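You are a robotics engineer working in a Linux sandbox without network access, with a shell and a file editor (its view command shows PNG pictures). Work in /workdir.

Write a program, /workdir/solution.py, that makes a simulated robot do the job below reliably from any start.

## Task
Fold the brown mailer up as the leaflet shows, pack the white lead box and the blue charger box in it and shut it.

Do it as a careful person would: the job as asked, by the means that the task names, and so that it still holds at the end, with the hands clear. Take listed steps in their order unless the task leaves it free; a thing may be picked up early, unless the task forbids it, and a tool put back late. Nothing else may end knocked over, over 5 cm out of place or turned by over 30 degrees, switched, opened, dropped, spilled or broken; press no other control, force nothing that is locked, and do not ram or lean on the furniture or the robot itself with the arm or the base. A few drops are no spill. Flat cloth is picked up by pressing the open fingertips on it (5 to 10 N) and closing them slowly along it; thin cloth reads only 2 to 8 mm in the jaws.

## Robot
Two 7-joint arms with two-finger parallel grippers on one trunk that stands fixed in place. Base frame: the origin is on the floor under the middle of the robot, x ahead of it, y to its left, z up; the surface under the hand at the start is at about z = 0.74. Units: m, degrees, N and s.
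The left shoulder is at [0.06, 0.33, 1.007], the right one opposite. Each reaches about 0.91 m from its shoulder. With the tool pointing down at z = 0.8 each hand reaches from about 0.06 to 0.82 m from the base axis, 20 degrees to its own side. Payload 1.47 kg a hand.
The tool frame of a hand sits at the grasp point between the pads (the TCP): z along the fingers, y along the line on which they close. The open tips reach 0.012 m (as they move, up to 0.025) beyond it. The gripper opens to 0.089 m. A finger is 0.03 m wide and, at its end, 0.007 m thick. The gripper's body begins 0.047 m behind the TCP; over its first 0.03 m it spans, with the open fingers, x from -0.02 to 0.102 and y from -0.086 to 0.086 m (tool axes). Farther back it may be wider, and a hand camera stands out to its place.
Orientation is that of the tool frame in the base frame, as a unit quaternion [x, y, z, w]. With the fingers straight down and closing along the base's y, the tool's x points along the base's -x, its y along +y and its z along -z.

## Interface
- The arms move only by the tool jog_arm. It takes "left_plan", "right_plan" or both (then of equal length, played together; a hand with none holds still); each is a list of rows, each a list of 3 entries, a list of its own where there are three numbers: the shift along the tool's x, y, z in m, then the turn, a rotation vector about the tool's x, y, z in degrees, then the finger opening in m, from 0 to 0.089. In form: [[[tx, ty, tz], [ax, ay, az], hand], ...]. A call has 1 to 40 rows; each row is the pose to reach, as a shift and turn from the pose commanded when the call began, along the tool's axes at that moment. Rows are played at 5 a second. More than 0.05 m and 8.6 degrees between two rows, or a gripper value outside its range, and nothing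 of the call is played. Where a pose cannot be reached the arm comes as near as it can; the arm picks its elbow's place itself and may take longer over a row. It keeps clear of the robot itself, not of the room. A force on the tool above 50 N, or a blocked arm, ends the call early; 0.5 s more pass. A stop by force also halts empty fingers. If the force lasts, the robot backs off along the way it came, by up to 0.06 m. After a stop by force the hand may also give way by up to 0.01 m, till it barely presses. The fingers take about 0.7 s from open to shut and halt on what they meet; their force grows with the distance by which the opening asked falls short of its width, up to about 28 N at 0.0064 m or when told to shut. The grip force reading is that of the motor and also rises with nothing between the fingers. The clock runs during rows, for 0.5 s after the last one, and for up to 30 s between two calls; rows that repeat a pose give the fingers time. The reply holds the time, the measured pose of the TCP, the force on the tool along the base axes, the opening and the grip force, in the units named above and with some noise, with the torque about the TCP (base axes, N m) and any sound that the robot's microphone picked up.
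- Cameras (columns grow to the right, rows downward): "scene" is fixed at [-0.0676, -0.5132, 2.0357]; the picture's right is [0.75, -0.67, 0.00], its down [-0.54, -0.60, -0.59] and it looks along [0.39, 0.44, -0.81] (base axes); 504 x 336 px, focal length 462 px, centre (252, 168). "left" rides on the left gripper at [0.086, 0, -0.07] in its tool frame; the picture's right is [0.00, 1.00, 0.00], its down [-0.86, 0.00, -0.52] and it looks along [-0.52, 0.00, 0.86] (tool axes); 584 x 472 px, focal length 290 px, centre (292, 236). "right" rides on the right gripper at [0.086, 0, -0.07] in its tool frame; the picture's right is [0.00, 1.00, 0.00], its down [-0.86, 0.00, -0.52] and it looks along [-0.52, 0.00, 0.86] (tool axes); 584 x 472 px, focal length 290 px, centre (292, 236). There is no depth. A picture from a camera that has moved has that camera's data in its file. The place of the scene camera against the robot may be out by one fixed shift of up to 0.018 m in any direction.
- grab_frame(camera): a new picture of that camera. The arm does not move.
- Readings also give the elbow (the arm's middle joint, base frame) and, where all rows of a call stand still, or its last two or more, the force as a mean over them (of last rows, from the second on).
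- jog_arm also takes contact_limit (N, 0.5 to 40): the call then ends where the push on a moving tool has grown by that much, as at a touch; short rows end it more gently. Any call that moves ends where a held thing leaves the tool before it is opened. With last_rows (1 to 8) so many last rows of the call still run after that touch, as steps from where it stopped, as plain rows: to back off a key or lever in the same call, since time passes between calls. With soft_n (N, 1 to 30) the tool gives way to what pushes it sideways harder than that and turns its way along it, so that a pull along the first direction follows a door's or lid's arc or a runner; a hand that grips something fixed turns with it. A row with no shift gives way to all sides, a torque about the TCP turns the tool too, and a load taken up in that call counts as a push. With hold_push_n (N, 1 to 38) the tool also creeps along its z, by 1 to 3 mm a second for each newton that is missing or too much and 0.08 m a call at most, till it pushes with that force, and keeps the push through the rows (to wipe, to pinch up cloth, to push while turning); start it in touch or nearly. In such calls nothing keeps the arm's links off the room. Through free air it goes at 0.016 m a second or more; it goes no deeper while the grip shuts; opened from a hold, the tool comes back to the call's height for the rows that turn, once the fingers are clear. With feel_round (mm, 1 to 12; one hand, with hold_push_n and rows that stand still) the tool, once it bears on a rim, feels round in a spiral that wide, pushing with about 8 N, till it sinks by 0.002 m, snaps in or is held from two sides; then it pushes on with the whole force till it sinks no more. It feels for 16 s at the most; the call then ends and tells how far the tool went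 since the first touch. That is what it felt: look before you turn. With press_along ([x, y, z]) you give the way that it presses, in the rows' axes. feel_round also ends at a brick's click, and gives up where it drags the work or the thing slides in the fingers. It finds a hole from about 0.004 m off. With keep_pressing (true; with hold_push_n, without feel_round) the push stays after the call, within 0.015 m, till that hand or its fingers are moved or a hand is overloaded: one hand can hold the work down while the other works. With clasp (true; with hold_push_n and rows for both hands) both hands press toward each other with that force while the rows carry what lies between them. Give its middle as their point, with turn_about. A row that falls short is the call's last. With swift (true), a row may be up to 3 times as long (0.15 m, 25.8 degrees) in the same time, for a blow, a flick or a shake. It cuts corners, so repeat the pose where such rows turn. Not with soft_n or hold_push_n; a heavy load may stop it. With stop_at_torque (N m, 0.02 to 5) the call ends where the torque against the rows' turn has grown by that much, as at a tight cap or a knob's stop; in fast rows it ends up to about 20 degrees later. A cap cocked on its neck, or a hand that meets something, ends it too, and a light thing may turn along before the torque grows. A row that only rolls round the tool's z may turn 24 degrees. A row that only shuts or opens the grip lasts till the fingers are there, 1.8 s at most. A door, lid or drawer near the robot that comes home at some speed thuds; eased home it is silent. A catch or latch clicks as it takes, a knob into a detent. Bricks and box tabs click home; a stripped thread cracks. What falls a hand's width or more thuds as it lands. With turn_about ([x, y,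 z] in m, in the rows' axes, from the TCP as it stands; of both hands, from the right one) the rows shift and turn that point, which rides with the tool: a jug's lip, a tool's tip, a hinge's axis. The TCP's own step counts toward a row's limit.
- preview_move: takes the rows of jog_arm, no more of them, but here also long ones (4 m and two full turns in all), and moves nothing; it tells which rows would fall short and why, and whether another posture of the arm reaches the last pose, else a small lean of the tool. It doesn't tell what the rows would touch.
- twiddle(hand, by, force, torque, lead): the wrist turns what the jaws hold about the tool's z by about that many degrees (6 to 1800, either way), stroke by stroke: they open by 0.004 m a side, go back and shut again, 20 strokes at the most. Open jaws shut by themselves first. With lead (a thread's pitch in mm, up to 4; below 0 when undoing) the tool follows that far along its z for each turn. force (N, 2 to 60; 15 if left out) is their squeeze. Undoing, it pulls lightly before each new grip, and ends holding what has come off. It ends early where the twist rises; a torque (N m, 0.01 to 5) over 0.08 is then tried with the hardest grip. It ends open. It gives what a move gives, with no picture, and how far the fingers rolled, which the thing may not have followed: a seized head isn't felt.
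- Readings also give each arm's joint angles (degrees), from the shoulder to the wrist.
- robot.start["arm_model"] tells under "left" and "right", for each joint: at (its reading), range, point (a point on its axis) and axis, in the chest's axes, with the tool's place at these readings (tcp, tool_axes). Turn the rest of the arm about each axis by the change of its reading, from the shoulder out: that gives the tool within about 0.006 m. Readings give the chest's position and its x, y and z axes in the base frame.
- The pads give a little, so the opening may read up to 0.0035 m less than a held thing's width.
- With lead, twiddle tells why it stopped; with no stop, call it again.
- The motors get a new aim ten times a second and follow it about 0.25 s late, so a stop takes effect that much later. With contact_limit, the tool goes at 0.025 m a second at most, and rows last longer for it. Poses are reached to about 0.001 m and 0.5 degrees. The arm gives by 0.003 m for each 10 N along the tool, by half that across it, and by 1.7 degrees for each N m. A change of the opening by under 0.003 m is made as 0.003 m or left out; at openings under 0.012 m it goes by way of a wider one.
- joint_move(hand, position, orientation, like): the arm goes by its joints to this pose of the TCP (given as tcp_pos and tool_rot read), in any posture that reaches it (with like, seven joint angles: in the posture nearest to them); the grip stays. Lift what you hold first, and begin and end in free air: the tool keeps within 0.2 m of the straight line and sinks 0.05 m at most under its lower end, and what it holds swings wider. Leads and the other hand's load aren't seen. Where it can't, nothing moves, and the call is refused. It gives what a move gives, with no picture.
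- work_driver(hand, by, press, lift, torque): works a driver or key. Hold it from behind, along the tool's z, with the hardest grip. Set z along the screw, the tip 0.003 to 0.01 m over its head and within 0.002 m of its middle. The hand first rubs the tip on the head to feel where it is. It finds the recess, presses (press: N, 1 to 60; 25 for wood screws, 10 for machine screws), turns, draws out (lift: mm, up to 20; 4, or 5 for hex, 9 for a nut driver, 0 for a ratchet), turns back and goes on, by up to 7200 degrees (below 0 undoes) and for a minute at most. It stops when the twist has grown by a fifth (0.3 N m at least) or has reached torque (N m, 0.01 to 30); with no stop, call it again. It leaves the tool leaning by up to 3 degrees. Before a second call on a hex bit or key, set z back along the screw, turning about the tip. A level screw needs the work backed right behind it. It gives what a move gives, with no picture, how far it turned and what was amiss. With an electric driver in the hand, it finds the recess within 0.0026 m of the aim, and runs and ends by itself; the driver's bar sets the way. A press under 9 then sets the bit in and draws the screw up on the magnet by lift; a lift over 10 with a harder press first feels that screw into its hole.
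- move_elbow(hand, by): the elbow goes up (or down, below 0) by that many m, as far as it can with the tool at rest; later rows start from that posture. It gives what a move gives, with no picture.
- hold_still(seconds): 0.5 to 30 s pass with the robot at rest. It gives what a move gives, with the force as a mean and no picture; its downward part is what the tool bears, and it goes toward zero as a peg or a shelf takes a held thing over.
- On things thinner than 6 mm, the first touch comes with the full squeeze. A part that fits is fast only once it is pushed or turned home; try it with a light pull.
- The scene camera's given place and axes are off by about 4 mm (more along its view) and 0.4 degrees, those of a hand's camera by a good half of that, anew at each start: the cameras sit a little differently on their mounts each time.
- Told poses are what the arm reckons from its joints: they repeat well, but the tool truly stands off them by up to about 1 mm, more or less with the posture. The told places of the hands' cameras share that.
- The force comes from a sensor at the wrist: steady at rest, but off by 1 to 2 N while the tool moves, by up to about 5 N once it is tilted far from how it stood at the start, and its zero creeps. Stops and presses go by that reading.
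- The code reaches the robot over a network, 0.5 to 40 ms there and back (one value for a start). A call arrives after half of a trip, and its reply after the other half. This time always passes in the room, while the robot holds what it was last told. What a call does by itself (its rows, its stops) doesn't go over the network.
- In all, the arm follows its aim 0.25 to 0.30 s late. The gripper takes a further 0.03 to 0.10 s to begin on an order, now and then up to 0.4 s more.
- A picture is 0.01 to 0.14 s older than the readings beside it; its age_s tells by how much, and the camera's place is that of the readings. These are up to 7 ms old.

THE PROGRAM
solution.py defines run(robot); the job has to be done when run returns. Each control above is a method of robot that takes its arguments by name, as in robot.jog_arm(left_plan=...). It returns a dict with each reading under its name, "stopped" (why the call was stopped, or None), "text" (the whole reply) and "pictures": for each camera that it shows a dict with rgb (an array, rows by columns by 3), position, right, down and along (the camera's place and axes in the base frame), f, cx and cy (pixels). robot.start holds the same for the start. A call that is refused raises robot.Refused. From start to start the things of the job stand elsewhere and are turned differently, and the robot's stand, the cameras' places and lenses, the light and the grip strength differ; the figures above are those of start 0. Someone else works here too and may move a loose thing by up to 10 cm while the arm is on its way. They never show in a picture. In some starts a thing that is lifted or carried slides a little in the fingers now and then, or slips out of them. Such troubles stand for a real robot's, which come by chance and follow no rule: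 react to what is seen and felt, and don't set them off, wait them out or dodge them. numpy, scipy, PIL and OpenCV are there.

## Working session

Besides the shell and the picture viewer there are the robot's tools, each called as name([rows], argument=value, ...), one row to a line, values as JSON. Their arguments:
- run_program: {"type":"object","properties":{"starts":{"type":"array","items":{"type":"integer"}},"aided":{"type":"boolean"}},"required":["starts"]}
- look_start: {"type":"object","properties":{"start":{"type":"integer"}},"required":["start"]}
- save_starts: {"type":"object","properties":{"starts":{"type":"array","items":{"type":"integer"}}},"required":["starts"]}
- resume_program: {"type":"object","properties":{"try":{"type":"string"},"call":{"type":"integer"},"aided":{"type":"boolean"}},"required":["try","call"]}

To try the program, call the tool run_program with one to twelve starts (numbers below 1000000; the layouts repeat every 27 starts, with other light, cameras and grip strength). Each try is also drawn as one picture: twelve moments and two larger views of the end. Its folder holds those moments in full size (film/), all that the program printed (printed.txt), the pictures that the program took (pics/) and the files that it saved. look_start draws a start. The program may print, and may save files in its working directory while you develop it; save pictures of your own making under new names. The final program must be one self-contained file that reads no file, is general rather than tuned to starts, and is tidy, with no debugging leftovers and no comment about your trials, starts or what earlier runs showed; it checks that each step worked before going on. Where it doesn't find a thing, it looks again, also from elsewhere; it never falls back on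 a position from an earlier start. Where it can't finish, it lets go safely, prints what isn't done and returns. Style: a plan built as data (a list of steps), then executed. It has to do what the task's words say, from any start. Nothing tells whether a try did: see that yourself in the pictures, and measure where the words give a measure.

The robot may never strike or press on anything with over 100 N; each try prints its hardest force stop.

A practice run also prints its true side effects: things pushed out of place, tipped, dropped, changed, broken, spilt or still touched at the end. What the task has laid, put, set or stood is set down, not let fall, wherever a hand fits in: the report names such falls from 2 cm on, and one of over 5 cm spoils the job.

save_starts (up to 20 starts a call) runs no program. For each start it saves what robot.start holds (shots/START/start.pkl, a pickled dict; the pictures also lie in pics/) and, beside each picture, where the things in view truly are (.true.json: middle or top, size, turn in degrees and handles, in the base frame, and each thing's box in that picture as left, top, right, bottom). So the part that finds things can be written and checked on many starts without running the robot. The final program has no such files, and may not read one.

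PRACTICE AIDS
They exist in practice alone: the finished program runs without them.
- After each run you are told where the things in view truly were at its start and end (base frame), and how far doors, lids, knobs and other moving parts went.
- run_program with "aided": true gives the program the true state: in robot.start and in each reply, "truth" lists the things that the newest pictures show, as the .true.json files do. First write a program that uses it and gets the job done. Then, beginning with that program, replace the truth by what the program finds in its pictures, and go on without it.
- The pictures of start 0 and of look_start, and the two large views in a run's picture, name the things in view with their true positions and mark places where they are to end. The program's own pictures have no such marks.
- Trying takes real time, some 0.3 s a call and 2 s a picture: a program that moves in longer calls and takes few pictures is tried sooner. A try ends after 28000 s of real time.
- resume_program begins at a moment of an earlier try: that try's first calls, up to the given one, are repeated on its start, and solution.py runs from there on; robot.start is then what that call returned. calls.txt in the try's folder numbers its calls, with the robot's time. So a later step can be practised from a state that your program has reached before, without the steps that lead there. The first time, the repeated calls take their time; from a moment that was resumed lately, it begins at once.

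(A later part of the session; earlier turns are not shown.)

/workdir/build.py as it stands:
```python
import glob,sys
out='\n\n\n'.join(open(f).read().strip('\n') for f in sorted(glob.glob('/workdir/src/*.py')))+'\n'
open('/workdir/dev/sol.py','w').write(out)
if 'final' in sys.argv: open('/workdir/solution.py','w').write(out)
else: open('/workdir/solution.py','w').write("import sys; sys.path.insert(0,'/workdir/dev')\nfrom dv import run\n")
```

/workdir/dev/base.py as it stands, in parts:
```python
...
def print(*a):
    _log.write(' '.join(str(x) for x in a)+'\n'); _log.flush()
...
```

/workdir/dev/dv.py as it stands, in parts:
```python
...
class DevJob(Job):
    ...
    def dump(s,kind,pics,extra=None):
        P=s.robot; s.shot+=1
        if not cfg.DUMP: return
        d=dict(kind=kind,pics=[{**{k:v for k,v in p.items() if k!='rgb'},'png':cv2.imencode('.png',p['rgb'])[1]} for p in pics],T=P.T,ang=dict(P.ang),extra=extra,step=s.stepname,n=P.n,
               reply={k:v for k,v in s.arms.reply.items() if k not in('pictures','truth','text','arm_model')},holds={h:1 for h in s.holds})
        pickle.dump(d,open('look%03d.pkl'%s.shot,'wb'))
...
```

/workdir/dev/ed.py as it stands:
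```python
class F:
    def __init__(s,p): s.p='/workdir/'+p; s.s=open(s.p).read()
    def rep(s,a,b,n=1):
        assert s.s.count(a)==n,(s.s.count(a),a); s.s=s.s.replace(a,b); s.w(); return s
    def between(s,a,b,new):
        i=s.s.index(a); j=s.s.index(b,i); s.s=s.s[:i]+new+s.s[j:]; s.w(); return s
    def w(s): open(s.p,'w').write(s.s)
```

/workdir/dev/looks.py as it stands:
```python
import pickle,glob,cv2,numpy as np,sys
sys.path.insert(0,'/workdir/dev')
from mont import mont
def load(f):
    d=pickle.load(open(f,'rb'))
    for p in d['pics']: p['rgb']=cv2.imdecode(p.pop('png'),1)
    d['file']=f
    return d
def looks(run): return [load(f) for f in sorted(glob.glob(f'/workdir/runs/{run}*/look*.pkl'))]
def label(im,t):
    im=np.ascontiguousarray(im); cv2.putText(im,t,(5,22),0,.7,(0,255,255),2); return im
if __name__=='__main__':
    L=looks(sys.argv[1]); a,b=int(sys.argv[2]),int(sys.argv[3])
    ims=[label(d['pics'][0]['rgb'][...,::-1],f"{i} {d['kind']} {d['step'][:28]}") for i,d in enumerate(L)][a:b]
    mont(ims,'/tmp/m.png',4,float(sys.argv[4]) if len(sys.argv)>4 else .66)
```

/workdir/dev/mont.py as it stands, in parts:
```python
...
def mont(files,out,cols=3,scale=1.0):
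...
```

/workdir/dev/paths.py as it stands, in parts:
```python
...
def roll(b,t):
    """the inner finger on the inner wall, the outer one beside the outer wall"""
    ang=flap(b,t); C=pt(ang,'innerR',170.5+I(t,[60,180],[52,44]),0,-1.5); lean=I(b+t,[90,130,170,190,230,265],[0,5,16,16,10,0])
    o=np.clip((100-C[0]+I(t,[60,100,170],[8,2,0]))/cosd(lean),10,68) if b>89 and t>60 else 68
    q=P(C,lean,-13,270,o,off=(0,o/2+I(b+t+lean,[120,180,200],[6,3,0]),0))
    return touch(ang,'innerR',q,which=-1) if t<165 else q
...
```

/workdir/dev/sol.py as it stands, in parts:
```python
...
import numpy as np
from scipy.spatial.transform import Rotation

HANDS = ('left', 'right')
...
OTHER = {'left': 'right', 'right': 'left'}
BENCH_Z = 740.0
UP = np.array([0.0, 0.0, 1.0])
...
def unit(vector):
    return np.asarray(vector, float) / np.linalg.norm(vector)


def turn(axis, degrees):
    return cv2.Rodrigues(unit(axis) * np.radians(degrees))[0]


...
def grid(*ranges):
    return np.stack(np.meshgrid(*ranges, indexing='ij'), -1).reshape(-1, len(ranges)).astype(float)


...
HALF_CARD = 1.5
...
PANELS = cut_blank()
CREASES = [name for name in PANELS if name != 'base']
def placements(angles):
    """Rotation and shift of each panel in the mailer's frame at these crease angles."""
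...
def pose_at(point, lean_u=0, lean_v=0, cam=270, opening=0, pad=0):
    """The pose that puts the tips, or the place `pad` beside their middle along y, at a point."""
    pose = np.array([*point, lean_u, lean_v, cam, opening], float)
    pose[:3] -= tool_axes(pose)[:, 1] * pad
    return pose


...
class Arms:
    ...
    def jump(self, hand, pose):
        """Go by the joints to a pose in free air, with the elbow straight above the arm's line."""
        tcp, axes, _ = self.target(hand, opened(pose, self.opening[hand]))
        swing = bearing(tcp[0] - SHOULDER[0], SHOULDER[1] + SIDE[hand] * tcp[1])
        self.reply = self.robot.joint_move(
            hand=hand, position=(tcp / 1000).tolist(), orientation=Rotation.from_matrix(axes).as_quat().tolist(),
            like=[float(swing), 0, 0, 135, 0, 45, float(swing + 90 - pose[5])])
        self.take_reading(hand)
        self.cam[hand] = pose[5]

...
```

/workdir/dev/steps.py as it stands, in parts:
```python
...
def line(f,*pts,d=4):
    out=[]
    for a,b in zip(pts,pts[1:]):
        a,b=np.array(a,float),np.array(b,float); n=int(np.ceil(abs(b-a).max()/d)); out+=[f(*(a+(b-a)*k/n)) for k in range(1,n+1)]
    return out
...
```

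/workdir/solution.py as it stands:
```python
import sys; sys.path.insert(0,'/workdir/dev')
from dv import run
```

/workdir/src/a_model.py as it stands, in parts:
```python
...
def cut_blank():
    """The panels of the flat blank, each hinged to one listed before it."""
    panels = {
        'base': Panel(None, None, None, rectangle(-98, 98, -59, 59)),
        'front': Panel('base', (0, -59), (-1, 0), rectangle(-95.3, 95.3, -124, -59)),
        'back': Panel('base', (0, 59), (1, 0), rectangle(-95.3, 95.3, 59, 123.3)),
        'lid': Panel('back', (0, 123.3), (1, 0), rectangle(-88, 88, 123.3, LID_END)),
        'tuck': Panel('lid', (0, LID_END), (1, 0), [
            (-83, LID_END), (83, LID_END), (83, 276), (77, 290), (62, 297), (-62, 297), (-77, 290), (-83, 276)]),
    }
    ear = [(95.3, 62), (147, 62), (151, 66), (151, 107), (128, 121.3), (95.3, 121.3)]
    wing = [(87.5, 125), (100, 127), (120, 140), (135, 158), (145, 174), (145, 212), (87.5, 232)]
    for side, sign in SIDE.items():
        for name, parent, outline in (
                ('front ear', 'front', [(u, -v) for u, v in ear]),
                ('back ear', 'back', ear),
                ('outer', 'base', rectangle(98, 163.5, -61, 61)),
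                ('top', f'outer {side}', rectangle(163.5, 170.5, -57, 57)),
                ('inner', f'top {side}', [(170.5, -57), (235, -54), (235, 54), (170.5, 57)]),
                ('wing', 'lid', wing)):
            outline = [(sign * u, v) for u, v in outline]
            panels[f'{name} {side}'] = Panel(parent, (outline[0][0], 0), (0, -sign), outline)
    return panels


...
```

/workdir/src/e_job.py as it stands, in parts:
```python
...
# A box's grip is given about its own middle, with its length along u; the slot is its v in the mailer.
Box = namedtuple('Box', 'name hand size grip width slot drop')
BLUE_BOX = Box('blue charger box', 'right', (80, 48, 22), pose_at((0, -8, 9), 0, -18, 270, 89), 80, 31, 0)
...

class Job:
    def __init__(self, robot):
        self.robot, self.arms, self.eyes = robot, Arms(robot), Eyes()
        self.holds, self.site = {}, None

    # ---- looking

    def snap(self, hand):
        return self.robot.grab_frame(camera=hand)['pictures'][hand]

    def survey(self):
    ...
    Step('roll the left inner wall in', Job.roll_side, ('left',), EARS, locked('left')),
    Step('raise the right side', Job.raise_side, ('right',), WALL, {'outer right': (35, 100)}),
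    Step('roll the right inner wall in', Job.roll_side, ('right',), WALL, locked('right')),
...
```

```bash
cd /workdir && cat > src/c_vision.py <<'EOF'
# ------------------------------------------------------------------ vision

OWN_FINGERS = np.array([(274, 264), (310, 264), (330, 292), (338, 352), (352, 362), (400, 400), (525, 440), (584, 445),
                        (584, 472), (0, 472), (0, 445), (59, 440), (184, 400), (232, 362), (246, 352), (254, 292)])
# Balls that cover the other hand: x and z in its tool axes, radius, and radius gained per mm of opening.
HAND_BALLS = [(0, 5, 22, 0.5), (0, -20, 32, 0.5), (0, -50, 50, 0.45), (0, -85, 55, 0.3), (90, -88, 38, 0),
              (55, -125, 30, 0)] + [(0, z, 58, 0) for z in range(-120, -330, -35)]
MOUNT_SPREAD = np.array([2, 2, 3, 0.25, 0.25, 0.25])


def card_points(spacing):
    """For each panel, points round both faces of the flat card, no farther apart than this."""
    points = {}
    for name, panel in PANELS.items():
        corners = np.array(panel.outline, float)
        rim = np.vstack([np.linspace(a, b, int(np.linalg.norm(b - a) / spacing) + 1, endpoint=False)
                         for a, b in zip(corners, np.roll(corners, -1, 0))])
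        points[name] = np.vstack([np.c_[rim, np.full(len(rim), w)] for w in (HALF_CARD, -HALF_CARD)])
    return points


CORNERS, RIMS = card_points(1000), card_points(6)


def posed(state, points):
    """Where each panel's points lie over the bench; a state is x, y, yaw and then the crease angles."""
    frame = turn(UP, state[2])
    return [points[name] @ (frame @ rotation).T + frame @ shift + [*state[:2], 0]
            for name, (rotation, shift) in placements(dict(zip(CREASES, state[3:]))).items()]


def widened(image, by):
    return cv2.dilate(image.astype('f4'), np.ones((2 * by + 1, 2 * by + 1), 'u1'))


def sample(image, pixels):
    return map_coordinates(image, [pixels[:, 1], pixels[:, 0]], order=1, mode='nearest')


class View:
    """A picture from a hand, and what it shows: card, other things, or the hands themselves."""

    def __init__(self, picture, mount, other_hand):
        self.picture, self.mount = picture, mount
        self.position = 1000 * np.array(picture['position']) - BENCH_Z * UP
        self.axes = np.column_stack([picture['right'], picture['down'], picture['along']])
        self.hidden = self.hands(*other_hand)
        self.rgb = self.balanced(cv2.GaussianBlur(np.asarray(picture['rgb'], 'f4'), (0, 0), 0.8))
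        red, green, blue = cv2.split(self.rgb)
        light = red + green + blue + 15
        brown = (red - blue - 1.5 * abs(red - 2 * green + blue)) / light > 0.06
        brown = cv2.morphologyEx(cv2.medianBlur(brown.astype('u1'), 3), cv2.MORPH_CLOSE, np.ones((3, 3), 'u1'))
        # The card ends where its colour has dropped to half.
        card = (widened(1 - brown, 2) == 0) | ((widened(brown, 1) > 0) & (red - blue > widened(red - blue, 2) / 2))
        inside, outside = (cv2.distanceTransform(mask.astype('u1'), cv2.DIST_L2, 0) for mask in (card, ~card))
        self.distance = cv2.GaussianBlur(np.where(card, 0.5 - inside, outside - 0.5).astype('f4'), (0, 0), 0.8)
        self.votes = np.where(self.hidden, 0, np.where(card, 1, -1)).astype('f4')
        shade = cv2.GaussianBlur(np.log(light), (0, 0), 1)
        step = np.minimum(widened(shade, 2) + widened(-shade, 2), 0.5)
        self.edges = np.where(self.hidden, 0, 8 * step - 1.5).astype('f4')

    def project(self, points):
        shift, twist = self.mount.reshape(2, 3)
        local = (points - self.position) @ self.axes @ cv2.Rodrigues(np.radians(twist))[0] - shift
        centre = self.picture['cx'] - 0.5, self.picture['cy'] - 0.5
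        return centre + self.picture['f'] * local[:, :2] / np.maximum(local[:, 2:], 20)

    def hands(self, tcp, axes, opening):
        mask = np.ones(np.shape(self.picture['rgb'])[:2], 'u1')
        mask[3:-3, 3:-3] = 0
        cv2.fillPoly(mask, [OWN_FINGERS], 1)
        for x, z, radius, gain in HAND_BALLS:
            rim = tcp - BENCH_Z * UP + axes @ [x, 0, z] + (radius + gain * opening) * BALL
            if ((rim - self.position) @ self.axes[:, 2]).min() > 20:
                cv2.fillConvexPoly(mask, cv2.convexHull(self.project(rim).astype('i4')), 1)
        return mask > 0

    def balanced(self, rgb):
        """The colours scaled so that the bench is a middle grey."""
        pixels = self.project(grid(range(380, 750, 6), range(-600, 600, 6), [0]))
        seen = pixels[sample(self.hidden.astype('f4'), pixels) == 0].astype(int)
        colours = rgb[seen[:, 1], seen[:, 0]]
        warmth = (colours[:, 0] - colours[:, 2]) / (colours.sum(1) + 15)
        pale = (abs(warmth) < 0.12) & (colours.sum(1) > 180)
        if pale.sum() < 50:
            return rgb
        return rgb * 150 / np.median(colours[pale & (warmth < np.percentile(warmth[pale], 10) + 0.05)], 0).astype('f4')

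    def draw(self, panels):
        """The model as this camera sees it: 1 on the card, 2 on its edges."""
        image = np.zeros(self.hidden.shape, 'u1')
        for corners in sorted(panels, key=lambda corners: corners[:, 2].mean()):
            hull = cv2.convexHull((self.project(corners) * 16).astype('i4'))
            cv2.fillConvexPoly(image, hull, 1, shift=4)
            cv2.polylines(image, [hull], True, 2, shift=4)
        return image

    def match(self, panels):
        """How well the model covers the card and how well its edges lie on steps of shade."""
        image = self.draw(panels)
        return self.votes[image > 0].sum() + self.edges[image == 2].sum()

    def outline(self, state):
        """Which rim points of the model lie on its outline, in free view."""
        pixels = self.project(np.vstack(posed(state, RIMS)))
        border = widened(self.draw(posed(state, CORNERS)) == 0, 1)
        return (sample(border, pixels) > 0.8) & (sample(widened(self.hidden, 3), pixels) == 0)

    def box_match(self, box, z, centre, yaw, reach, step):
        """The best place for the top of a box turned by yaw, by the least contrast along its four sides."""
        length, width, height = box.size
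        count = int((reach + length / 2) / step) + 8
        flat = step * grid(*[np.arange(-count, count + 1)] * 2)
        points = np.c_[flat @ turn(UP, yaw)[:2, :2].T + centre, np.full(len(flat), z + height)]
        pixels = self.project(points).astype('f4').reshape(2 * count + 1, -1, 2)
        colour = cv2.remap(np.where(self.hidden, np.nan, box.colour(self.rgb)).astype('f4'), pixels, None,
                           cv2.INTER_LINEAR, borderValue=np.nan)
        sides = []
        for axis, across, along in ((0, length, width), (1, width, length)):
            size = (int(along / step / 2) * 2 - 1, 3)
            band = cv2.sepFilter2D(colour, -1, *[np.ones(n) / n for n in (size[::-1] if axis else size)])
            half = round(across / step / 2)
            sides += [np.roll(band, sign * (half - 2), axis) - np.roll(band, sign * (half + 2), axis)
                      for sign in (1, -1)]
        score = np.nan_to_num(np.min(sides, 0) + np.mean(sides, 0) / 2).ravel() * (abs(flat).max(1) <= reach)
        return score.max(), np.r_[points[score.argmax(), :2], yaw]


BALL = np.array([unit(point) for point in grid(*[(-1, -0.4, 0.4, 1)] * 3)])


class Eyes:
    """Keeps the place and the crease angles of the mailer, the places of the boxes and the cameras' errors."""

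    def __init__(self):
        self.place, self.angles, self.boxes = None, dict.fromkeys(CREASES, 0.0), {}
        self.mounts = {hand: np.zeros(6) for hand in HANDS}

    def state(self, changes=()):
        return np.r_[self.place, list({**self.angles, **dict(changes)}.values())]

    def keep(self, state):
        self.place, self.angles = state[:3], dict(zip(CREASES, state[3:]))

    def match(self, views, state):
        panels = posed(state, CORNERS)
        return sum(view.match(panels) for view in views)

    def slide(self, views, state, steps):
        """Shift and turn the model, in ever smaller steps, while it matches better."""
        best = self.match(views, state)
        for step in steps:
            for _ in range(8):
                moves = np.eye(len(state))[:3] * [[step], [step], [step / 2]]
                score, trial = max(((self.match(views, state + move), state + move) for move in [*moves, *-moves]),
                                   key=lambda pair: pair[0])
                if score <= best:
                    break
                best, state = score, trial
        return state

    def bend(self, views, state, crease, reach):
        """The state with one crease at the angle that matches best."""
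        move = np.eye(len(state))[3 + CREASES.index(crease)]
        changes = [change for change in range(-reach, reach + 1, 3) if -6 < state @ move + change < 125] or [0]
        return state + move * max(changes, key=lambda change: self.match(views, state + move * change) - 2 * abs(change))

    def fit(self, views, state, mounts=()):
        """Fit the model's outline, and these camera errors, by least squares; tells the share of it that fits."""
        spread = np.r_[20, 20, 10, np.where(state[3:] > 15, 4, 0.3), np.tile(MOUNT_SPREAD, len(mounts))]
        prior = values = np.r_[state, np.zeros(6 * len(mounts))]

        def misses(values):
            for mount, errors in zip(mounts, values[len(state):].reshape(-1, 6)):
                mount[:] = errors
            points = np.vstack(posed(values[:len(state)], RIMS))
            return np.concatenate([sample(view.distance, view.project(points[chosen]))
                                   for view, chosen in zip(views, outlines)])

        for scale in (6, 4, 3, 2, 1.5, 1, 1, 1):
            outlines = [view.outline(values[:len(state)]) for view in views]
            slopes = np.column_stack([(misses(values + change) - misses(values - change)) * 10
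                                      for change in np.diag(spread / 20 * np.where(spread > 5, 0.3, 1))])
            slopes /= np.where(spread > 5, 0.3, 1)
            miss = misses(values)
            weighted = slopes.T * 0.3 / (1 + (miss / scale) ** 2) ** 2
            values = values - spread * np.linalg.solve(weighted @ slopes + np.eye(len(values)),
                                                       weighted @ miss + (values - prior) / spread)
        return values[:len(state)], (abs(misses(values)) < 1.5).sum() / max(len(miss), 60)

    def follow(self, views, expected):
        """Measure the mailer near where it was; `expected` holds the likely angles of the creases just worked."""
        guesses = [self.slide(views, self.state(changes), (16, 8, 4, 2)) for changes in ((), expected)[:1 + bool(expected)]]
        state = max(guesses, key=lambda state: self.match(views, state))
        for reach in (90, 12):
            for crease in CREASES:
                if crease in expected:
                    state = self.bend(views, state, crease, reach)
                elif crease in ('front', 'back', 'lid') and self.angles[crease.replace('lid', 'back')] > 15:
                    state = self.bend(views, state, crease, min(reach, 24))
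            state = self.slide(views, state, (4, 2))
        state, self.share = self.fit(views, state)
        if self.share > 0.5:
            self.keep(state)
        return self.share > 0.5

    def find(self, views):
        """Search the whole bench for the mailer."""
        angles = list(self.angles.values())
        guesses = sorted((np.r_[place, angles] for place in grid(range(300, 661, 60), range(-300, 301, 60), range(-210, 31, 30))),
                         key=lambda state: self.match(views, state))
        self.keep(max((self.slide(views, state, (32, 16, 8)) for state in guesses[-3:]),
                      key=lambda state: self.match(views, state)))
        return self.follow(views, {})

    def calibrate(self, views):
        """Find how the cameras sit on their mounts, from views of the flat blank from opposite sides."""
        self.keep(self.fit(views, self.state(), list(self.mounts.values()))[0])

    def find_box(self, box, views, z=0, centre=(500, 0), reach=620):
        """Search for a box whose underside is at the height z. True if it is found."""
        _, place, view = max(((*view.box_match(box, z, centre, yaw, reach, 3), view)
                              for view in views for yaw in range(0, 180, 8)), key=lambda found: found[0])
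        self.score, place = max((view.box_match(box, z, place[:2], place[2] + change, 8, 0.7) for change in range(-7, 8)),
                           key=lambda found: found[0])
        if self.score > 10:
            self.boxes[box.name] = place
        return self.score > 10
EOF
cat > /tmp/e.py <<'EOF'
import sys; sys.path.insert(0,'/workdir/dev')
from ed import F
F('src/a_model.py').rep("from scipy.spatial.transform","from scipy.ndimage import map_coordinates\nfrom scipy.spatial.transform")
f=F('src/e_job.py')
f.between("Box = namedtuple('Box'","\n\nclass Job","""Box = namedtuple('Box', 'name hand size colour grip width slot drop')
BLUE_BOX = Box('blue charger box', 'right', (80, 48, 22), lambda rgb: rgb[..., 2] - rgb[..., 0],
               pose_at((0, -8, 9), 0, -18, 270, 89), 80, 31, 0)
WHITE_BOX = Box('white lead box', 'left', (115, 44, 19), lambda rgb: rgb[..., :2].min(-1),
                pose_at((0, 0, 9), 0, 0, 0, 70), 44, -19, 14.5)
""")
EOF
python3 /tmp/e.py; python3 build.py
cat > dev/vt.py <<'EOF'
import sys,time; sys.path.insert(0,'/workdir/dev')
from looks import *
import sol; from sol import *
np.set_printoptions(precision=1,suppress=True,linewidth=200)
def tplace(T,n='brown mailer'): t=T[n]; return np.array([t['centre'][0]*1000,t['centre'][1]*1000,t['yaw']])
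def mkview(d,k,eyes):
    p=d['pics'][k]; r=d['reply']
    hand=p.get('hand') or min(HANDS,key=lambda h:np.linalg.norm(np.array(r[h+'_tcp_pos'])-p['position']))
    o=OTHER[hand]; oh=p.get('other') or (1000*np.array(r[o+'_tcp_pos']),Rotation.from_quat(r[o+'_tool_rot']).as_matrix(),1000*r[o+'_opening'])
    return View(p,eyes.mounts[hand],oh)
def show(v,state,t=''):
    im=np.clip(v.rgb,0,255).astype('u1')[...,::-1].copy(); im[v.hidden]//=2; im[v.hidden,2]+=60
    im[(abs(v.distance)<.55)&~v.hidden]=(0,255,0)
    if state is not None: im[v.draw(posed(state,CORNERS))==2]=(255,0,255)
    return label(im,t)
def short(k): w=k.split(); return k if len(w)==1 else (w[0][0]+'ear' if len(w)==3 else w[0])+w[-1][0].upper()
EOF
cat > /tmp/t.py <<'EOF'
import sys; sys.path.insert(0,'/workdir/dev')
from vt import *
L=looks('060'); e=Eyes(); d=L[0]
t=time.time(); V=[mkview(d,k,e) for k in range(4)]
for k,h in enumerate(('right','right','left','left')): V[k].mount=e.mounts[h]
print(time.time()-t); print(e.find(V),e.place,e.share,tplace(d['T']),time.time()-t)
ims=[show(v,e.state()) for v in V]
e.calibrate(V); print(e.place,{h:m.round(2).tolist() for h,m in e.mounts.items()})
for b in (BLUE_BOX,WHITE_BOX): print(e.find_box(b,V),e.score,e.boxes.get(b.name),tplace(d['T'],b.name),time.time()-t)
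mont(ims,'/tmp/m.png',2,1)
EOF
python3 /tmp/t.py
```

```text
0.10319852828979492
True [493.4  71.7 -79.6] 0.5195530726256983 [494.  72. -79.] 3.5040807723999023
[493.5  70.5 -79. ] {'left': [0.62, -2.36, 2.08, -0.09, 0.2, 0.15], 'right': [1.33, -0.56, 1.91, -0.01, 0.01, 0.25]}
True 57.75203 [ 591.3 -253.9  138. ] [ 595. -254.  138.] 6.41762113571167
True 20.775097 [569.2 469.9 110. ] [563. 469. 119.] 10.339241743087769
```

View /tmp/m.png

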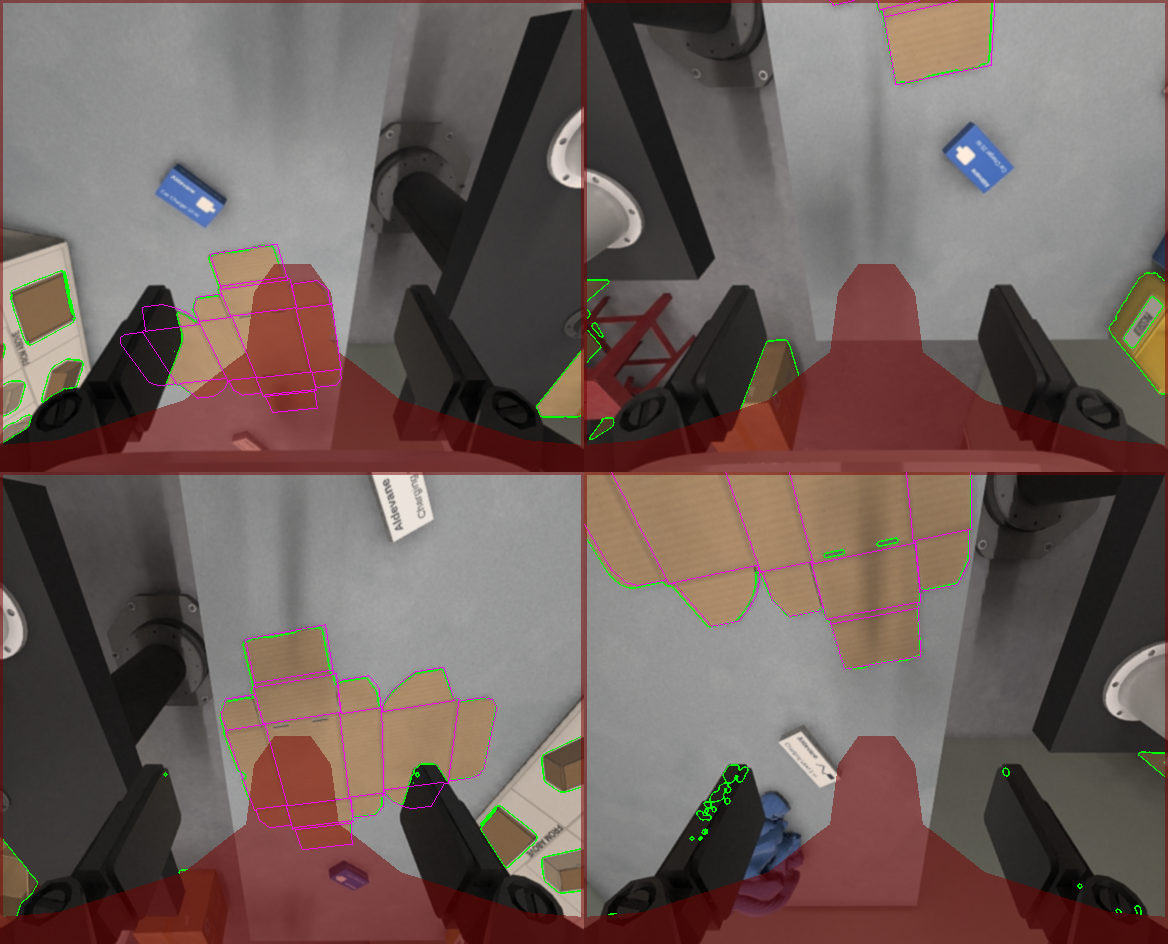

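```bash
cd /workdir && cat > /tmp/e.py <<'EOF'
import sys; sys.path.insert(0,'/workdir/dev')
from ed import F
f=F('src/c_vision.py')
f.between("OWN_FINGERS =","# Balls that","""# A finger in its own camera's picture: column from the middle, row, and columns gained per mm of opening.
OWN_FINGER = np.array([(-2, 264, 1.15), (18, 264, 1.35), (38, 292, 1.35), (46, 352, 1.6), (60, 362, 2), (108, 400, 2.1),
                       (233, 440, 0.7), (292, 445, 0), (292, 472, 0), (-2, 472, 0), (-2, 442, 0), (-2, 440, 1.8)])
""")
f.rep("def __init__(self, picture, mount, other_hand):","def __init__(self, picture, mount, opening, other_hand):")
f.rep("self.hands(*other_hand)","self.hands(opening, *other_hand)")
f.rep("def hands(self, tcp, axes, opening):","def hands(self, own_opening, tcp, axes, opening):")
f.rep("""        cv2.fillPoly(mask, [OWN_FINGERS], 1)
""","""        columns, rows, gains = OWN_FINGER.T
        for sign in (-1, 1):
            cv2.fillPoly(mask, [np.c_[self.picture['cx'] + sign * (columns + gains * own_opening), rows].astype('i4')], 1)
""")
f.rep("(red - blue - 1.5 * abs(red - 2 * green + blue)) / light > 0.06","(red - blue - 2.2 * abs(red - 2.15 * green + 1.15 * blue) - 3) / light > 0.05")
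F('dev/vt.py').rep("return View(p,eyes.mounts[hand],oh)","return View(p,eyes.mounts[hand],p.get('opening',1000*r[hand+'_opening']),oh)")
EOF
python3 /tmp/e.py; python3 build.py
cat > /tmp/t.py <<'EOF'
import sys; sys.path.insert(0,'/workdir/dev')
from vt import *
L=looks('060'); e=Eyes(); d=L[4]; e.place=tplace(d['T'])
V=[mkview(d,k,e) for k in range(2)]
print(e.follow(V[:1],{}),e.place,e.share,tplace(d['T']))
v=V[0]; S=5
def zoom(v,st,x0,y0,w,h):
    im=cv2.resize(np.asarray(v.picture['rgb'])[y0:y0+h,x0:x0+w,::-1],None,fx=S,fy=S,interpolation=cv2.INTER_NEAREST)
    D=cv2.resize(v.distance[y0:y0+h,x0:x0+w],None,fx=S,fy=S,interpolation=cv2.INTER_LINEAR); im[abs(D)<.12]=(0,255,0)
    P=v.project(np.vstack(posed(st,RIMS)))[v.outline(st)]
    for p in P: cv2.circle(im,tuple(((p-[x0,y0]+.5)*S).astype(int).tolist()),2,(255,0,255),-1)
    return im
cv2.imwrite('/tmp/m.png',zoom(v,e.state(),110,50,300,200))
EOF
python3 /tmp/t.py
```

```text
True [424.9   0.7 -90.6] 0.8586956521739131 [421.  -3. -90.]
```

View /tmp/m.png

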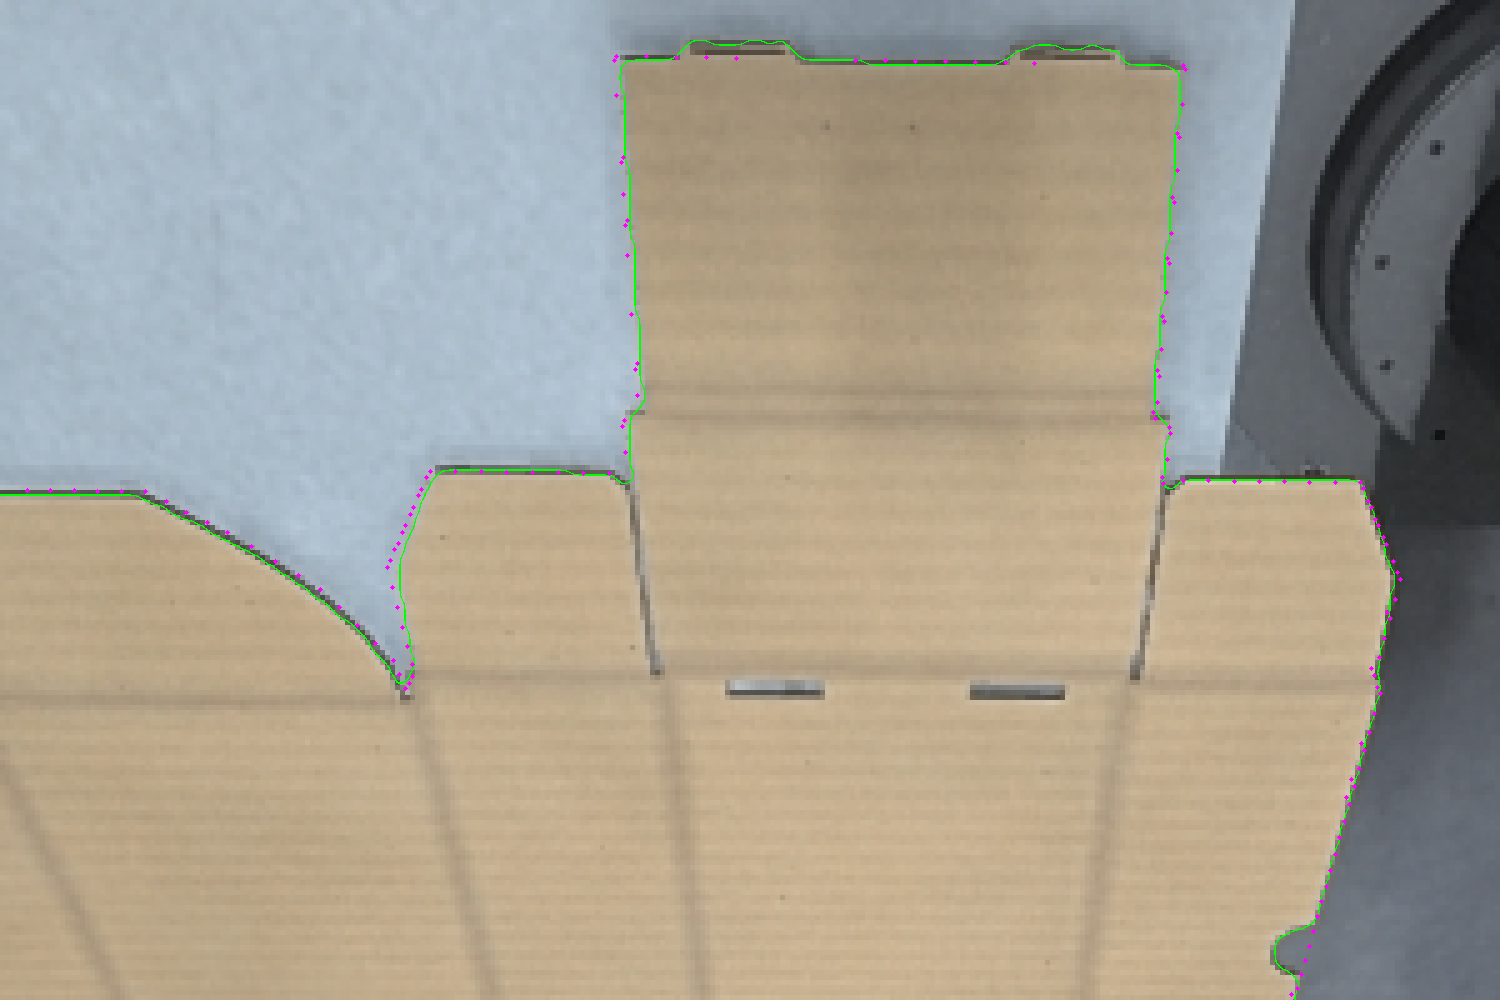

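```bash
cd /workdir && cat > /tmp/e.py <<'EOF'
import sys; sys.path.insert(0,'/workdir/dev')
from ed import F
f=F('src/c_vision.py')
f.between("    frame = turn(UP, state[2])\n","\n\ndef widened","""    frame, top_face = turn(UP, state[2]), [-np.inf, -np.inf, 2 * HALF_CARD]
    return [np.maximum(points[name] @ (frame @ rotation).T + frame @ shift + [*state[:2], 0], top_face)
            for name, (rotation, shift) in placements(dict(zip(CREASES, state[3:]))).items()]
""")
f.between("        border = widened(self.draw","\n    def box_match","""        border = widened(self.draw(posed(state, CORNERS)) == 0, 1)
        return (sample(border, pixels) > 0.4) & (sample(widened(self.hidden, 3), pixels) == 0)
""")
EOF
python3 /tmp/e.py; python3 build.py
cat > dev/ev.py <<'EOF'
import sys; sys.path.insert(0,'/workdir/dev')
from vt import *
USUAL={'front':76,'back':50,'outer':50,'top':25,'inner':3,'ear':86,'wing':94,'tuck':53,'lid':90}
def expected(d):
    ex={}
    for c in d['extra']:
        ex[c]=USUAL[[k for k in ('ear','outer','top','inner','wing',c) if k in c][0]]
        if 'roll' in d['step'] and ' ' in c: ex[c]=90
        if 'raise' in d['step'] and 'outer' in c: ex[c.replace('outer','top')]=25; ex[c.replace('outer','inner')]=3
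        if 'shut' in d['step']: ex[c]=90
    return ex
L=looks('060'); e=Eyes(); d=L[0]
V=[mkview(dict(d,pics=[dict(p,hand=h) for p,h in zip(d['pics'],('right','right','left','left'))]),k,e) for k in range(4)]
e.find(V); print(e.place,e.share); e.calibrate(V); print(e.place-tplace(d['T']),{h:m.round(2).tolist() for h,m in e.mounts.items()})
ims=[]
for i,d in enumerate(L[3:26]+looks('065')):
    if d['kind']!='card': continue
    if i<2: e.place=tplace(d['T'])+[5,-8,2]
    t=time.time(); v=mkview(d,0,e); ok=e.follow([v],expected(d))
    print(i,d['step'][:22].ljust(22),ok,'%.2f'%e.share,e.place-tplace(d['T']),' '.join(f'{short(k)}={a:.0f}/{d["ang"][k]:.0f}' for k,a in e.angles.items() if abs(a-d['ang'][k])>4 or k in d['extra']),'%.1fs'%(time.time()-t))
    ims.append(show(v,e.state(),str(i)))
pickle.dump(ims,open('/tmp/ims.pkl','wb'))
EOF
python3 dev/ev.py
```

```text
[493.2  71.5 -79.5] 0.5483359746434231
[-0.4 -1.1  0. ] {'left': [0.47, -2.87, 2.4, -0.21, 0.23, 0.13], 'right': [1.65, -0.33, 0.22, -0.07, 0.05, 0.21]}
0 lay the blank square   True 0.85 [ 2.1  2.4 -0.3]  0.3s
1 lay the blank square   True 0.82 [ 1.4  2.4 -0.8]  0.3s
2 raise the front wall   True 0.90 [ 0.1 -1.  -0.6]  0.3s
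3 raise the front wall   True 0.81 [ 0.7  2.9 -0.9]  0.3s
4 raise the front wall   True 0.77 [-0.   2.6 -0.6] front=78/76 0.4s
5 lift the back wall     True 0.90 [ 0.7 -1.6 -0.5]  0.3s
6 lift the back wall     True 0.76 [-0.6  1.7 -0.5]  0.3s
7 lift the back wall     True 0.76 [ 0.2  3.1 -0.3] back=38/35 lid=0/5 0.5s
8 raise the back wall    True 0.83 [ 1.3 -1.4 -0. ] lid=0/5 0.4s
9 raise the back wall    True 0.75 [ 0.3  3.4 -0.3] lid=0/5 0.4s
10 raise the back wall    False 0.32 [ 0.3  2.4 -0.3] back=37/74 lid=0/6 0.7s
11 turn in the right back True 0.77 [-2.  -2.3 -0.7] lid=10/6 0.4s
12 turn in the right back True 0.72 [ 0.1  3.5 -0.2] lid=10/6 0.4s
13 turn in the right back True 0.76 [ 1.5  3.2 -0.6] bearR=80/84 0.6s
14 turn in the right fron True 0.72 [ 1.5  3.3 -0.7] bearR=80/84 0.4s
15 turn in the right fron True 0.79 [ 1.5  2.7 -0.6] fearR=80/87 bearR=79/84 0.5s
16 turn in the left back  True 0.77 [ 1.8  2.6 -0.7] fearR=80/87 bearR=79/84 0.4s
17 turn in the left back  True 0.81 [-0.3 -2.2 -0.4] fearR=80/87 bearR=80/84 0.4s
18 turn in the left back  True 0.81 [-0.2 -2.5 -0.4] bearL=80/84 fearR=80/87 bearR=80/84 0.5s
19 turn in the left front True 0.79 [-0.1 -1.9 -0.4] bearL=80/84 fearR=80/87 bearR=80/84 0.4s
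20 turn in the left front True 0.79 [-0.1 -1.8 -0.4] fearL=83/87 bearL=80/84 fearR=80/87 bearR=80/84 0.5s
21 raise the left side    True 0.82 [-0.1 -1.8 -0.4] fearL=83/87 bearL=80/84 fearR=80/87 bearR=80/84 0.4s
22 raise the left side    True 0.87 [ 0.3 -3.  -0.3] fearL=83/87 bearL=80/84 outerL=49/51 topL=23/18 fearR=80/87 bearR=80/84 0.6s
23 roll the left inner wa True 0.99 [ 0.7 -3.8 -0.2] fearL=83/87 bearL=80/84 topL=24/18 fearR=80/88 bearR=80/86 0.4s
24 roll the left inner wa True 0.78 [ 0.2 -1.6  0.4] back=80/84 lid=4/-2 fearL=83/90 bearL=83/90 outerL=95/90 topL=102/88 innerL=90/92 fearR=80/87 bearR=80/84 0.7s
25 raise the right side   True 0.89 [ 2.4  3.3 -0.7] fearL=83/90 bearL=83/90 outerL=95/90 topL=102/88 fearR=80/86 0.4s
26 raise the right side   True 0.99 [ 2.5  5.  -0.8] fearL=83/90 bearL=83/90 outerL=95/90 topL=102/88 fearR=80/87 outerR=46/90 topR=27/22 0.7s
27 roll the right inner w True 0.75 [1.8 0.7 0.2] back=85/89 lid=10/4 fearL=83/90 bearL=83/90 outerL=96/90 topL=102/87 fearR=83/90 bearR=83/90 outerR=89/90 topR=96/93 innerR=90/87 0.7s
28 pack the blue charger  True 0.70 [ 1.7 -0.7  0.1] back=84/89 lid=10/4 fearL=84/90 bearL=84/90 topL=101/86 fearR=85/90 bearR=85/90 0.4s
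31 pack the white lead bo True 0.89 [ 0.  -1.2  0.3] back=84/89 lid=10/4 fearL=83/90 bearL=84/90 topL=100/86 innerL=89/93 fearR=85/90 bearR=85/90 0.4s
34 turn in the right wing True 0.74 [ 0.8 -1.4 -0.1] back=84/89 lid=10/3 fearL=83/90 bearL=84/90 topL=100/86 innerL=89/94 0.4s
35 turn in the right wing True 0.79 [ 1.3 -0.7 -0.1] back=82/89 lid=10/1 fearL=83/90 bearL=84/90 topL=100/86 innerL=89/94 fearR=85/90 wingR=96/94 0.5s
36 turn in the left wing  True 0.85 [-0.1 -1.4 -0.2] back=83/89 lid=10/1 fearL=83/90 bearL=84/90 topL=100/85 innerL=89/94 fearR=85/90 0.4s
37 turn in the left wing  True 0.85 [ 0.3 -1.7 -0.4] back=82/89 lid=10/1 fearL=83/90 bearL=84/90 topL=100/85 innerL=88/94 wingL=93/94 fearR=85/90 0.5s
38 crease the tuck        True 0.84 [ 0.4 -6.4 -0.3] back=83/89 lid=10/1 tuck=46/53 fearL=83/90 bearL=84/90 topL=101/85 innerL=90/94 fearR=85/90 0.5s
39 shut the lid           True 0.87 [-0.3 -6.4  0. ] back=83/89 lid=10/1 tuck=46/53 fearL=83/90 bearL=84/90 outerL=85/90 topL=102/85 innerL=90/94 fearR=85/90 outerR=94/90 0.4s
40 shut the lid           True 0.94 [ 0.1 -1.4 -0. ] lid=90/91 tuck=86/88 fearL=83/90 bearL=83/90 topL=101/85 innerL=89/94 fearR=84/90 0.5s
```

```bash
cd /workdir && cat >> dev/vt.py <<'EOF'
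def tstate(d): return np.r_[tplace(d['T']),[d['ang'][c] for c in CREASES]]
def zoom(v,st,x0,y0,w,h,S=4):
    im=cv2.resize(np.asarray(v.picture['rgb'])[y0:y0+h,x0:x0+w,::-1],None,fx=S,fy=S,interpolation=cv2.INTER_NEAREST)
    D=cv2.resize(v.distance[y0:y0+h,x0:x0+w],None,fx=S,fy=S,interpolation=cv2.INTER_LINEAR); im[abs(D)<.6/S]=(0,255,0)
    Hd=cv2.resize(v.hidden[y0:y0+h,x0:x0+w].astype('u1'),None,fx=S,fy=S,interpolation=cv2.INTER_NEAREST)>0; im[Hd,2]=im[Hd,2]//2+70
    P=v.project(np.vstack(posed(st,RIMS)))[v.outline(st)]
    for p in P: cv2.circle(im,tuple(((p-[x0,y0]+.5)*S).astype(int).tolist()),2,(255,0,255),-1)
    return im
EOF
cat > /tmp/t.py <<'EOF'
import sys; sys.path.insert(0,'/workdir/dev')
from vt import *
L=looks('060')[3:26]+looks('065'); e=Eyes(); e.mounts={'left': np.array([0.47, -2.87, 2.4, -0.21, 0.23, 0.13]), 'right': np.array([1.65, -0.33, 0.22, -0.07, 0.05, 0.21])}
o=[]
for i,b in ((4,(180,50,190,200)),(38,(210,165,190,200)),(27,(190,20,190,200)),(26,(170,150,190,200))):
    d=L[i]; st=tstate(d)
    if i==26: st[3+CREASES.index('outer right')]=49
    o.append(zoom(mkview(d,0,e),st,*b))
mont(o,'/tmp/m.png',2,1)
EOF
python3 /tmp/t.py
```

```text
(no output)
```

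View /tmp/m.png

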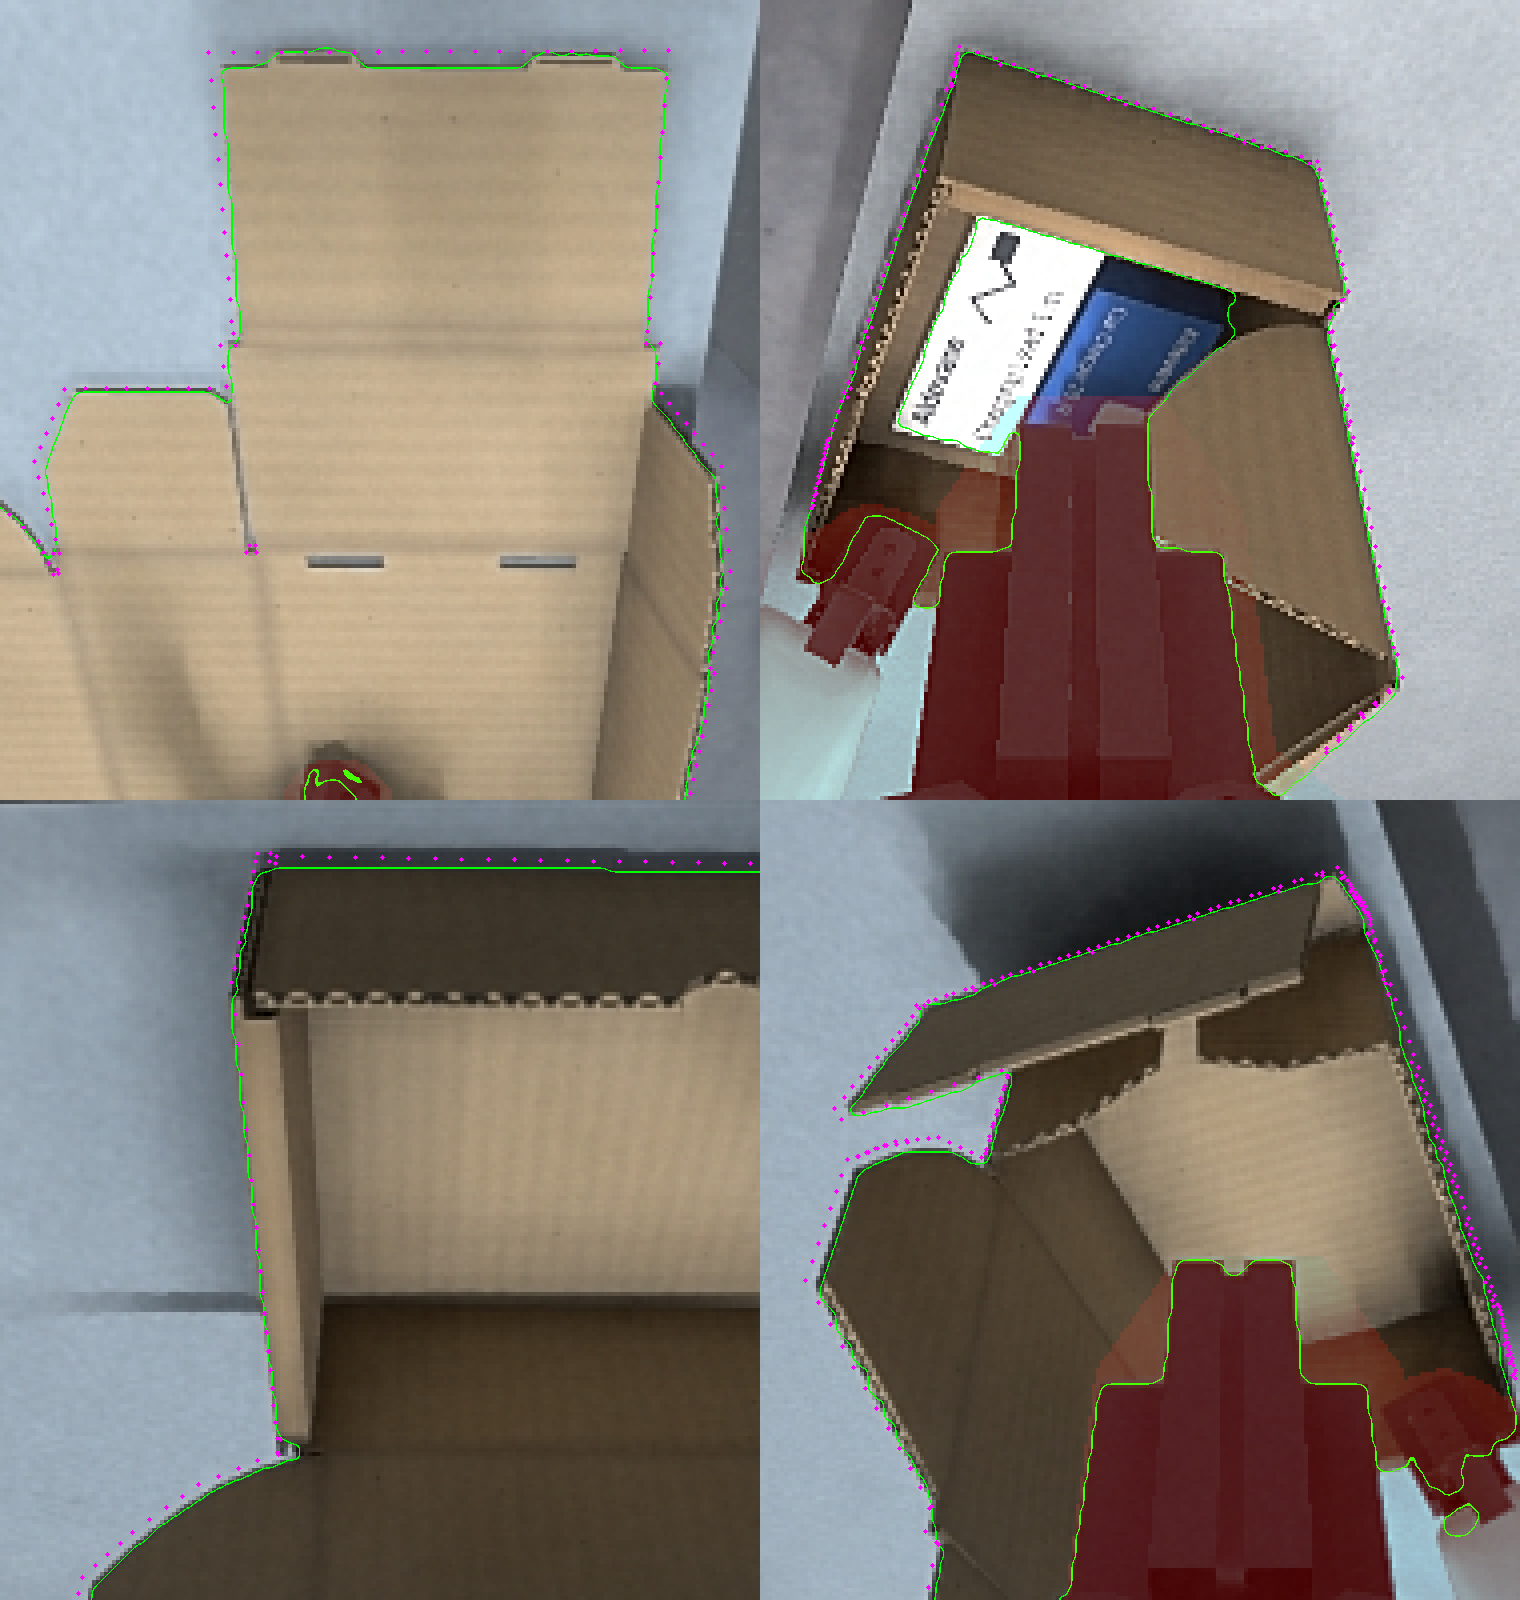

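```bash
cd /workdir && sed -i 's/(235, -54), (235, 54)/(231.5, -54), (231.5, 54)/' src/a_model.py && python3 build.py && cat > /tmp/t.py <<'EOF'
import sys; sys.path.insert(0,'/workdir/dev')
from vt import *
from scipy.optimize import least_squares
L=looks('060'); e=Eyes()
d0=L[0]; d0=dict(d0,pics=[dict(p,hand=h) for p,h in zip(d0['pics'],('right','right','left','left'))])
G=[(d0,range(4)),(L[3],range(2)),(L[4],range(2)),(L[5],range(2)),(L[6],range(2))]
VV=[[mkview(d,k,e) for k in ks] for d,ks in G]; Z=np.zeros(len(CREASES))
x=np.r_[np.zeros(13),np.concatenate([tplace(d['T']) for d,_ in G])]
def res(x,sel):
    e.mounts['left'][:]=x[:6]; e.mounts['right'][:]=x[6:12]; o=[x[:12]/np.tile(MOUNT_SPREAD,2)]
    for g,V in enumerate(VV):
        P=np.vstack(posed(np.r_[x[13+3*g:16+3*g],Z],RIMS))
        for v,s in zip(V,sel[g]): o.append(sample(v.distance,v.project(P[s]))-x[12])
    return np.concatenate(o)
for it in range(3):
    sel=[[v.outline(np.r_[x[13+3*g:16+3*g],Z]) for v in V] for g,V in enumerate(VV)]
    x=least_squares(res,x,args=(sel,),loss='cauchy',f_scale=1,diff_step=None,x_scale=1).x
res(x,sel); print(x[:13].round(2).tolist(),[x[13+3*g:16+3*g]-tplace(d['T']) for g,(d,_) in enumerate(G)])
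S=3; U,Vv=np.meshgrid(np.arange(0,245,1/S),np.arange(305,-132,-1/S)); acc=0;W=0
for g,V in enumerate(VV):
    p=x[13+3*g:16+3*g]
    for v in V:
      for sg in (1,-1):
        P=np.c_[sg*U.ravel(),Vv.ravel(),np.full(U.size,3.)]@turn(UP,p[2]).T+[*p[:2],0]; px=v.project(P).astype('f4').reshape(*U.shape,2)
        dist=np.linalg.norm(P-v.position,axis=1).reshape(U.shape); w=(1-cv2.remap(widened(v.hidden,4),px,None,1,borderValue=1))*(300/dist)**6
        acc=acc+cv2.remap(v.rgb,px,None,cv2.INTER_CUBIC)*w[...,None]; W=W+w
im=np.clip(acc/(W[...,None]+1e-9),0,255).astype('u1')[...,::-1].copy()
for n,pn in PANELS.items():
    if 'left' not in n: cv2.polylines(im,[(np.array([(u*S,(305-v)*S) for u,v in pn.outline])*16).astype('i4')],True,(255,0,255),1,cv2.LINE_AA,4)
for u in range(0,245,10): cv2.line(im,(u*S,0),(u*S,12 if u%50 else 30),(0,0,0))
for v in range(-130,305,10): cv2.line(im,(0,(305-v)*S),(12 if v%50 else 30,(305-v)*S),(0,0,0))
cv2.imwrite('/tmp/m.png',im)
EOF
python3 /tmp/t.py
```

```text
[-0.01, -0.47, 4.63, 0.14, 0.28, 0.23, 0.36, 0.13, -0.17, -0.05, 0.42, -0.06, 0.58] [array([-1.1, -0. , -0.1]), array([0.1, 1.1, 0.3]), array([-0.5,  1.1, -0.2]), array([-0.4,  0.5, -0.8]), array([-1.3,  0.7, -0.2])]
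```

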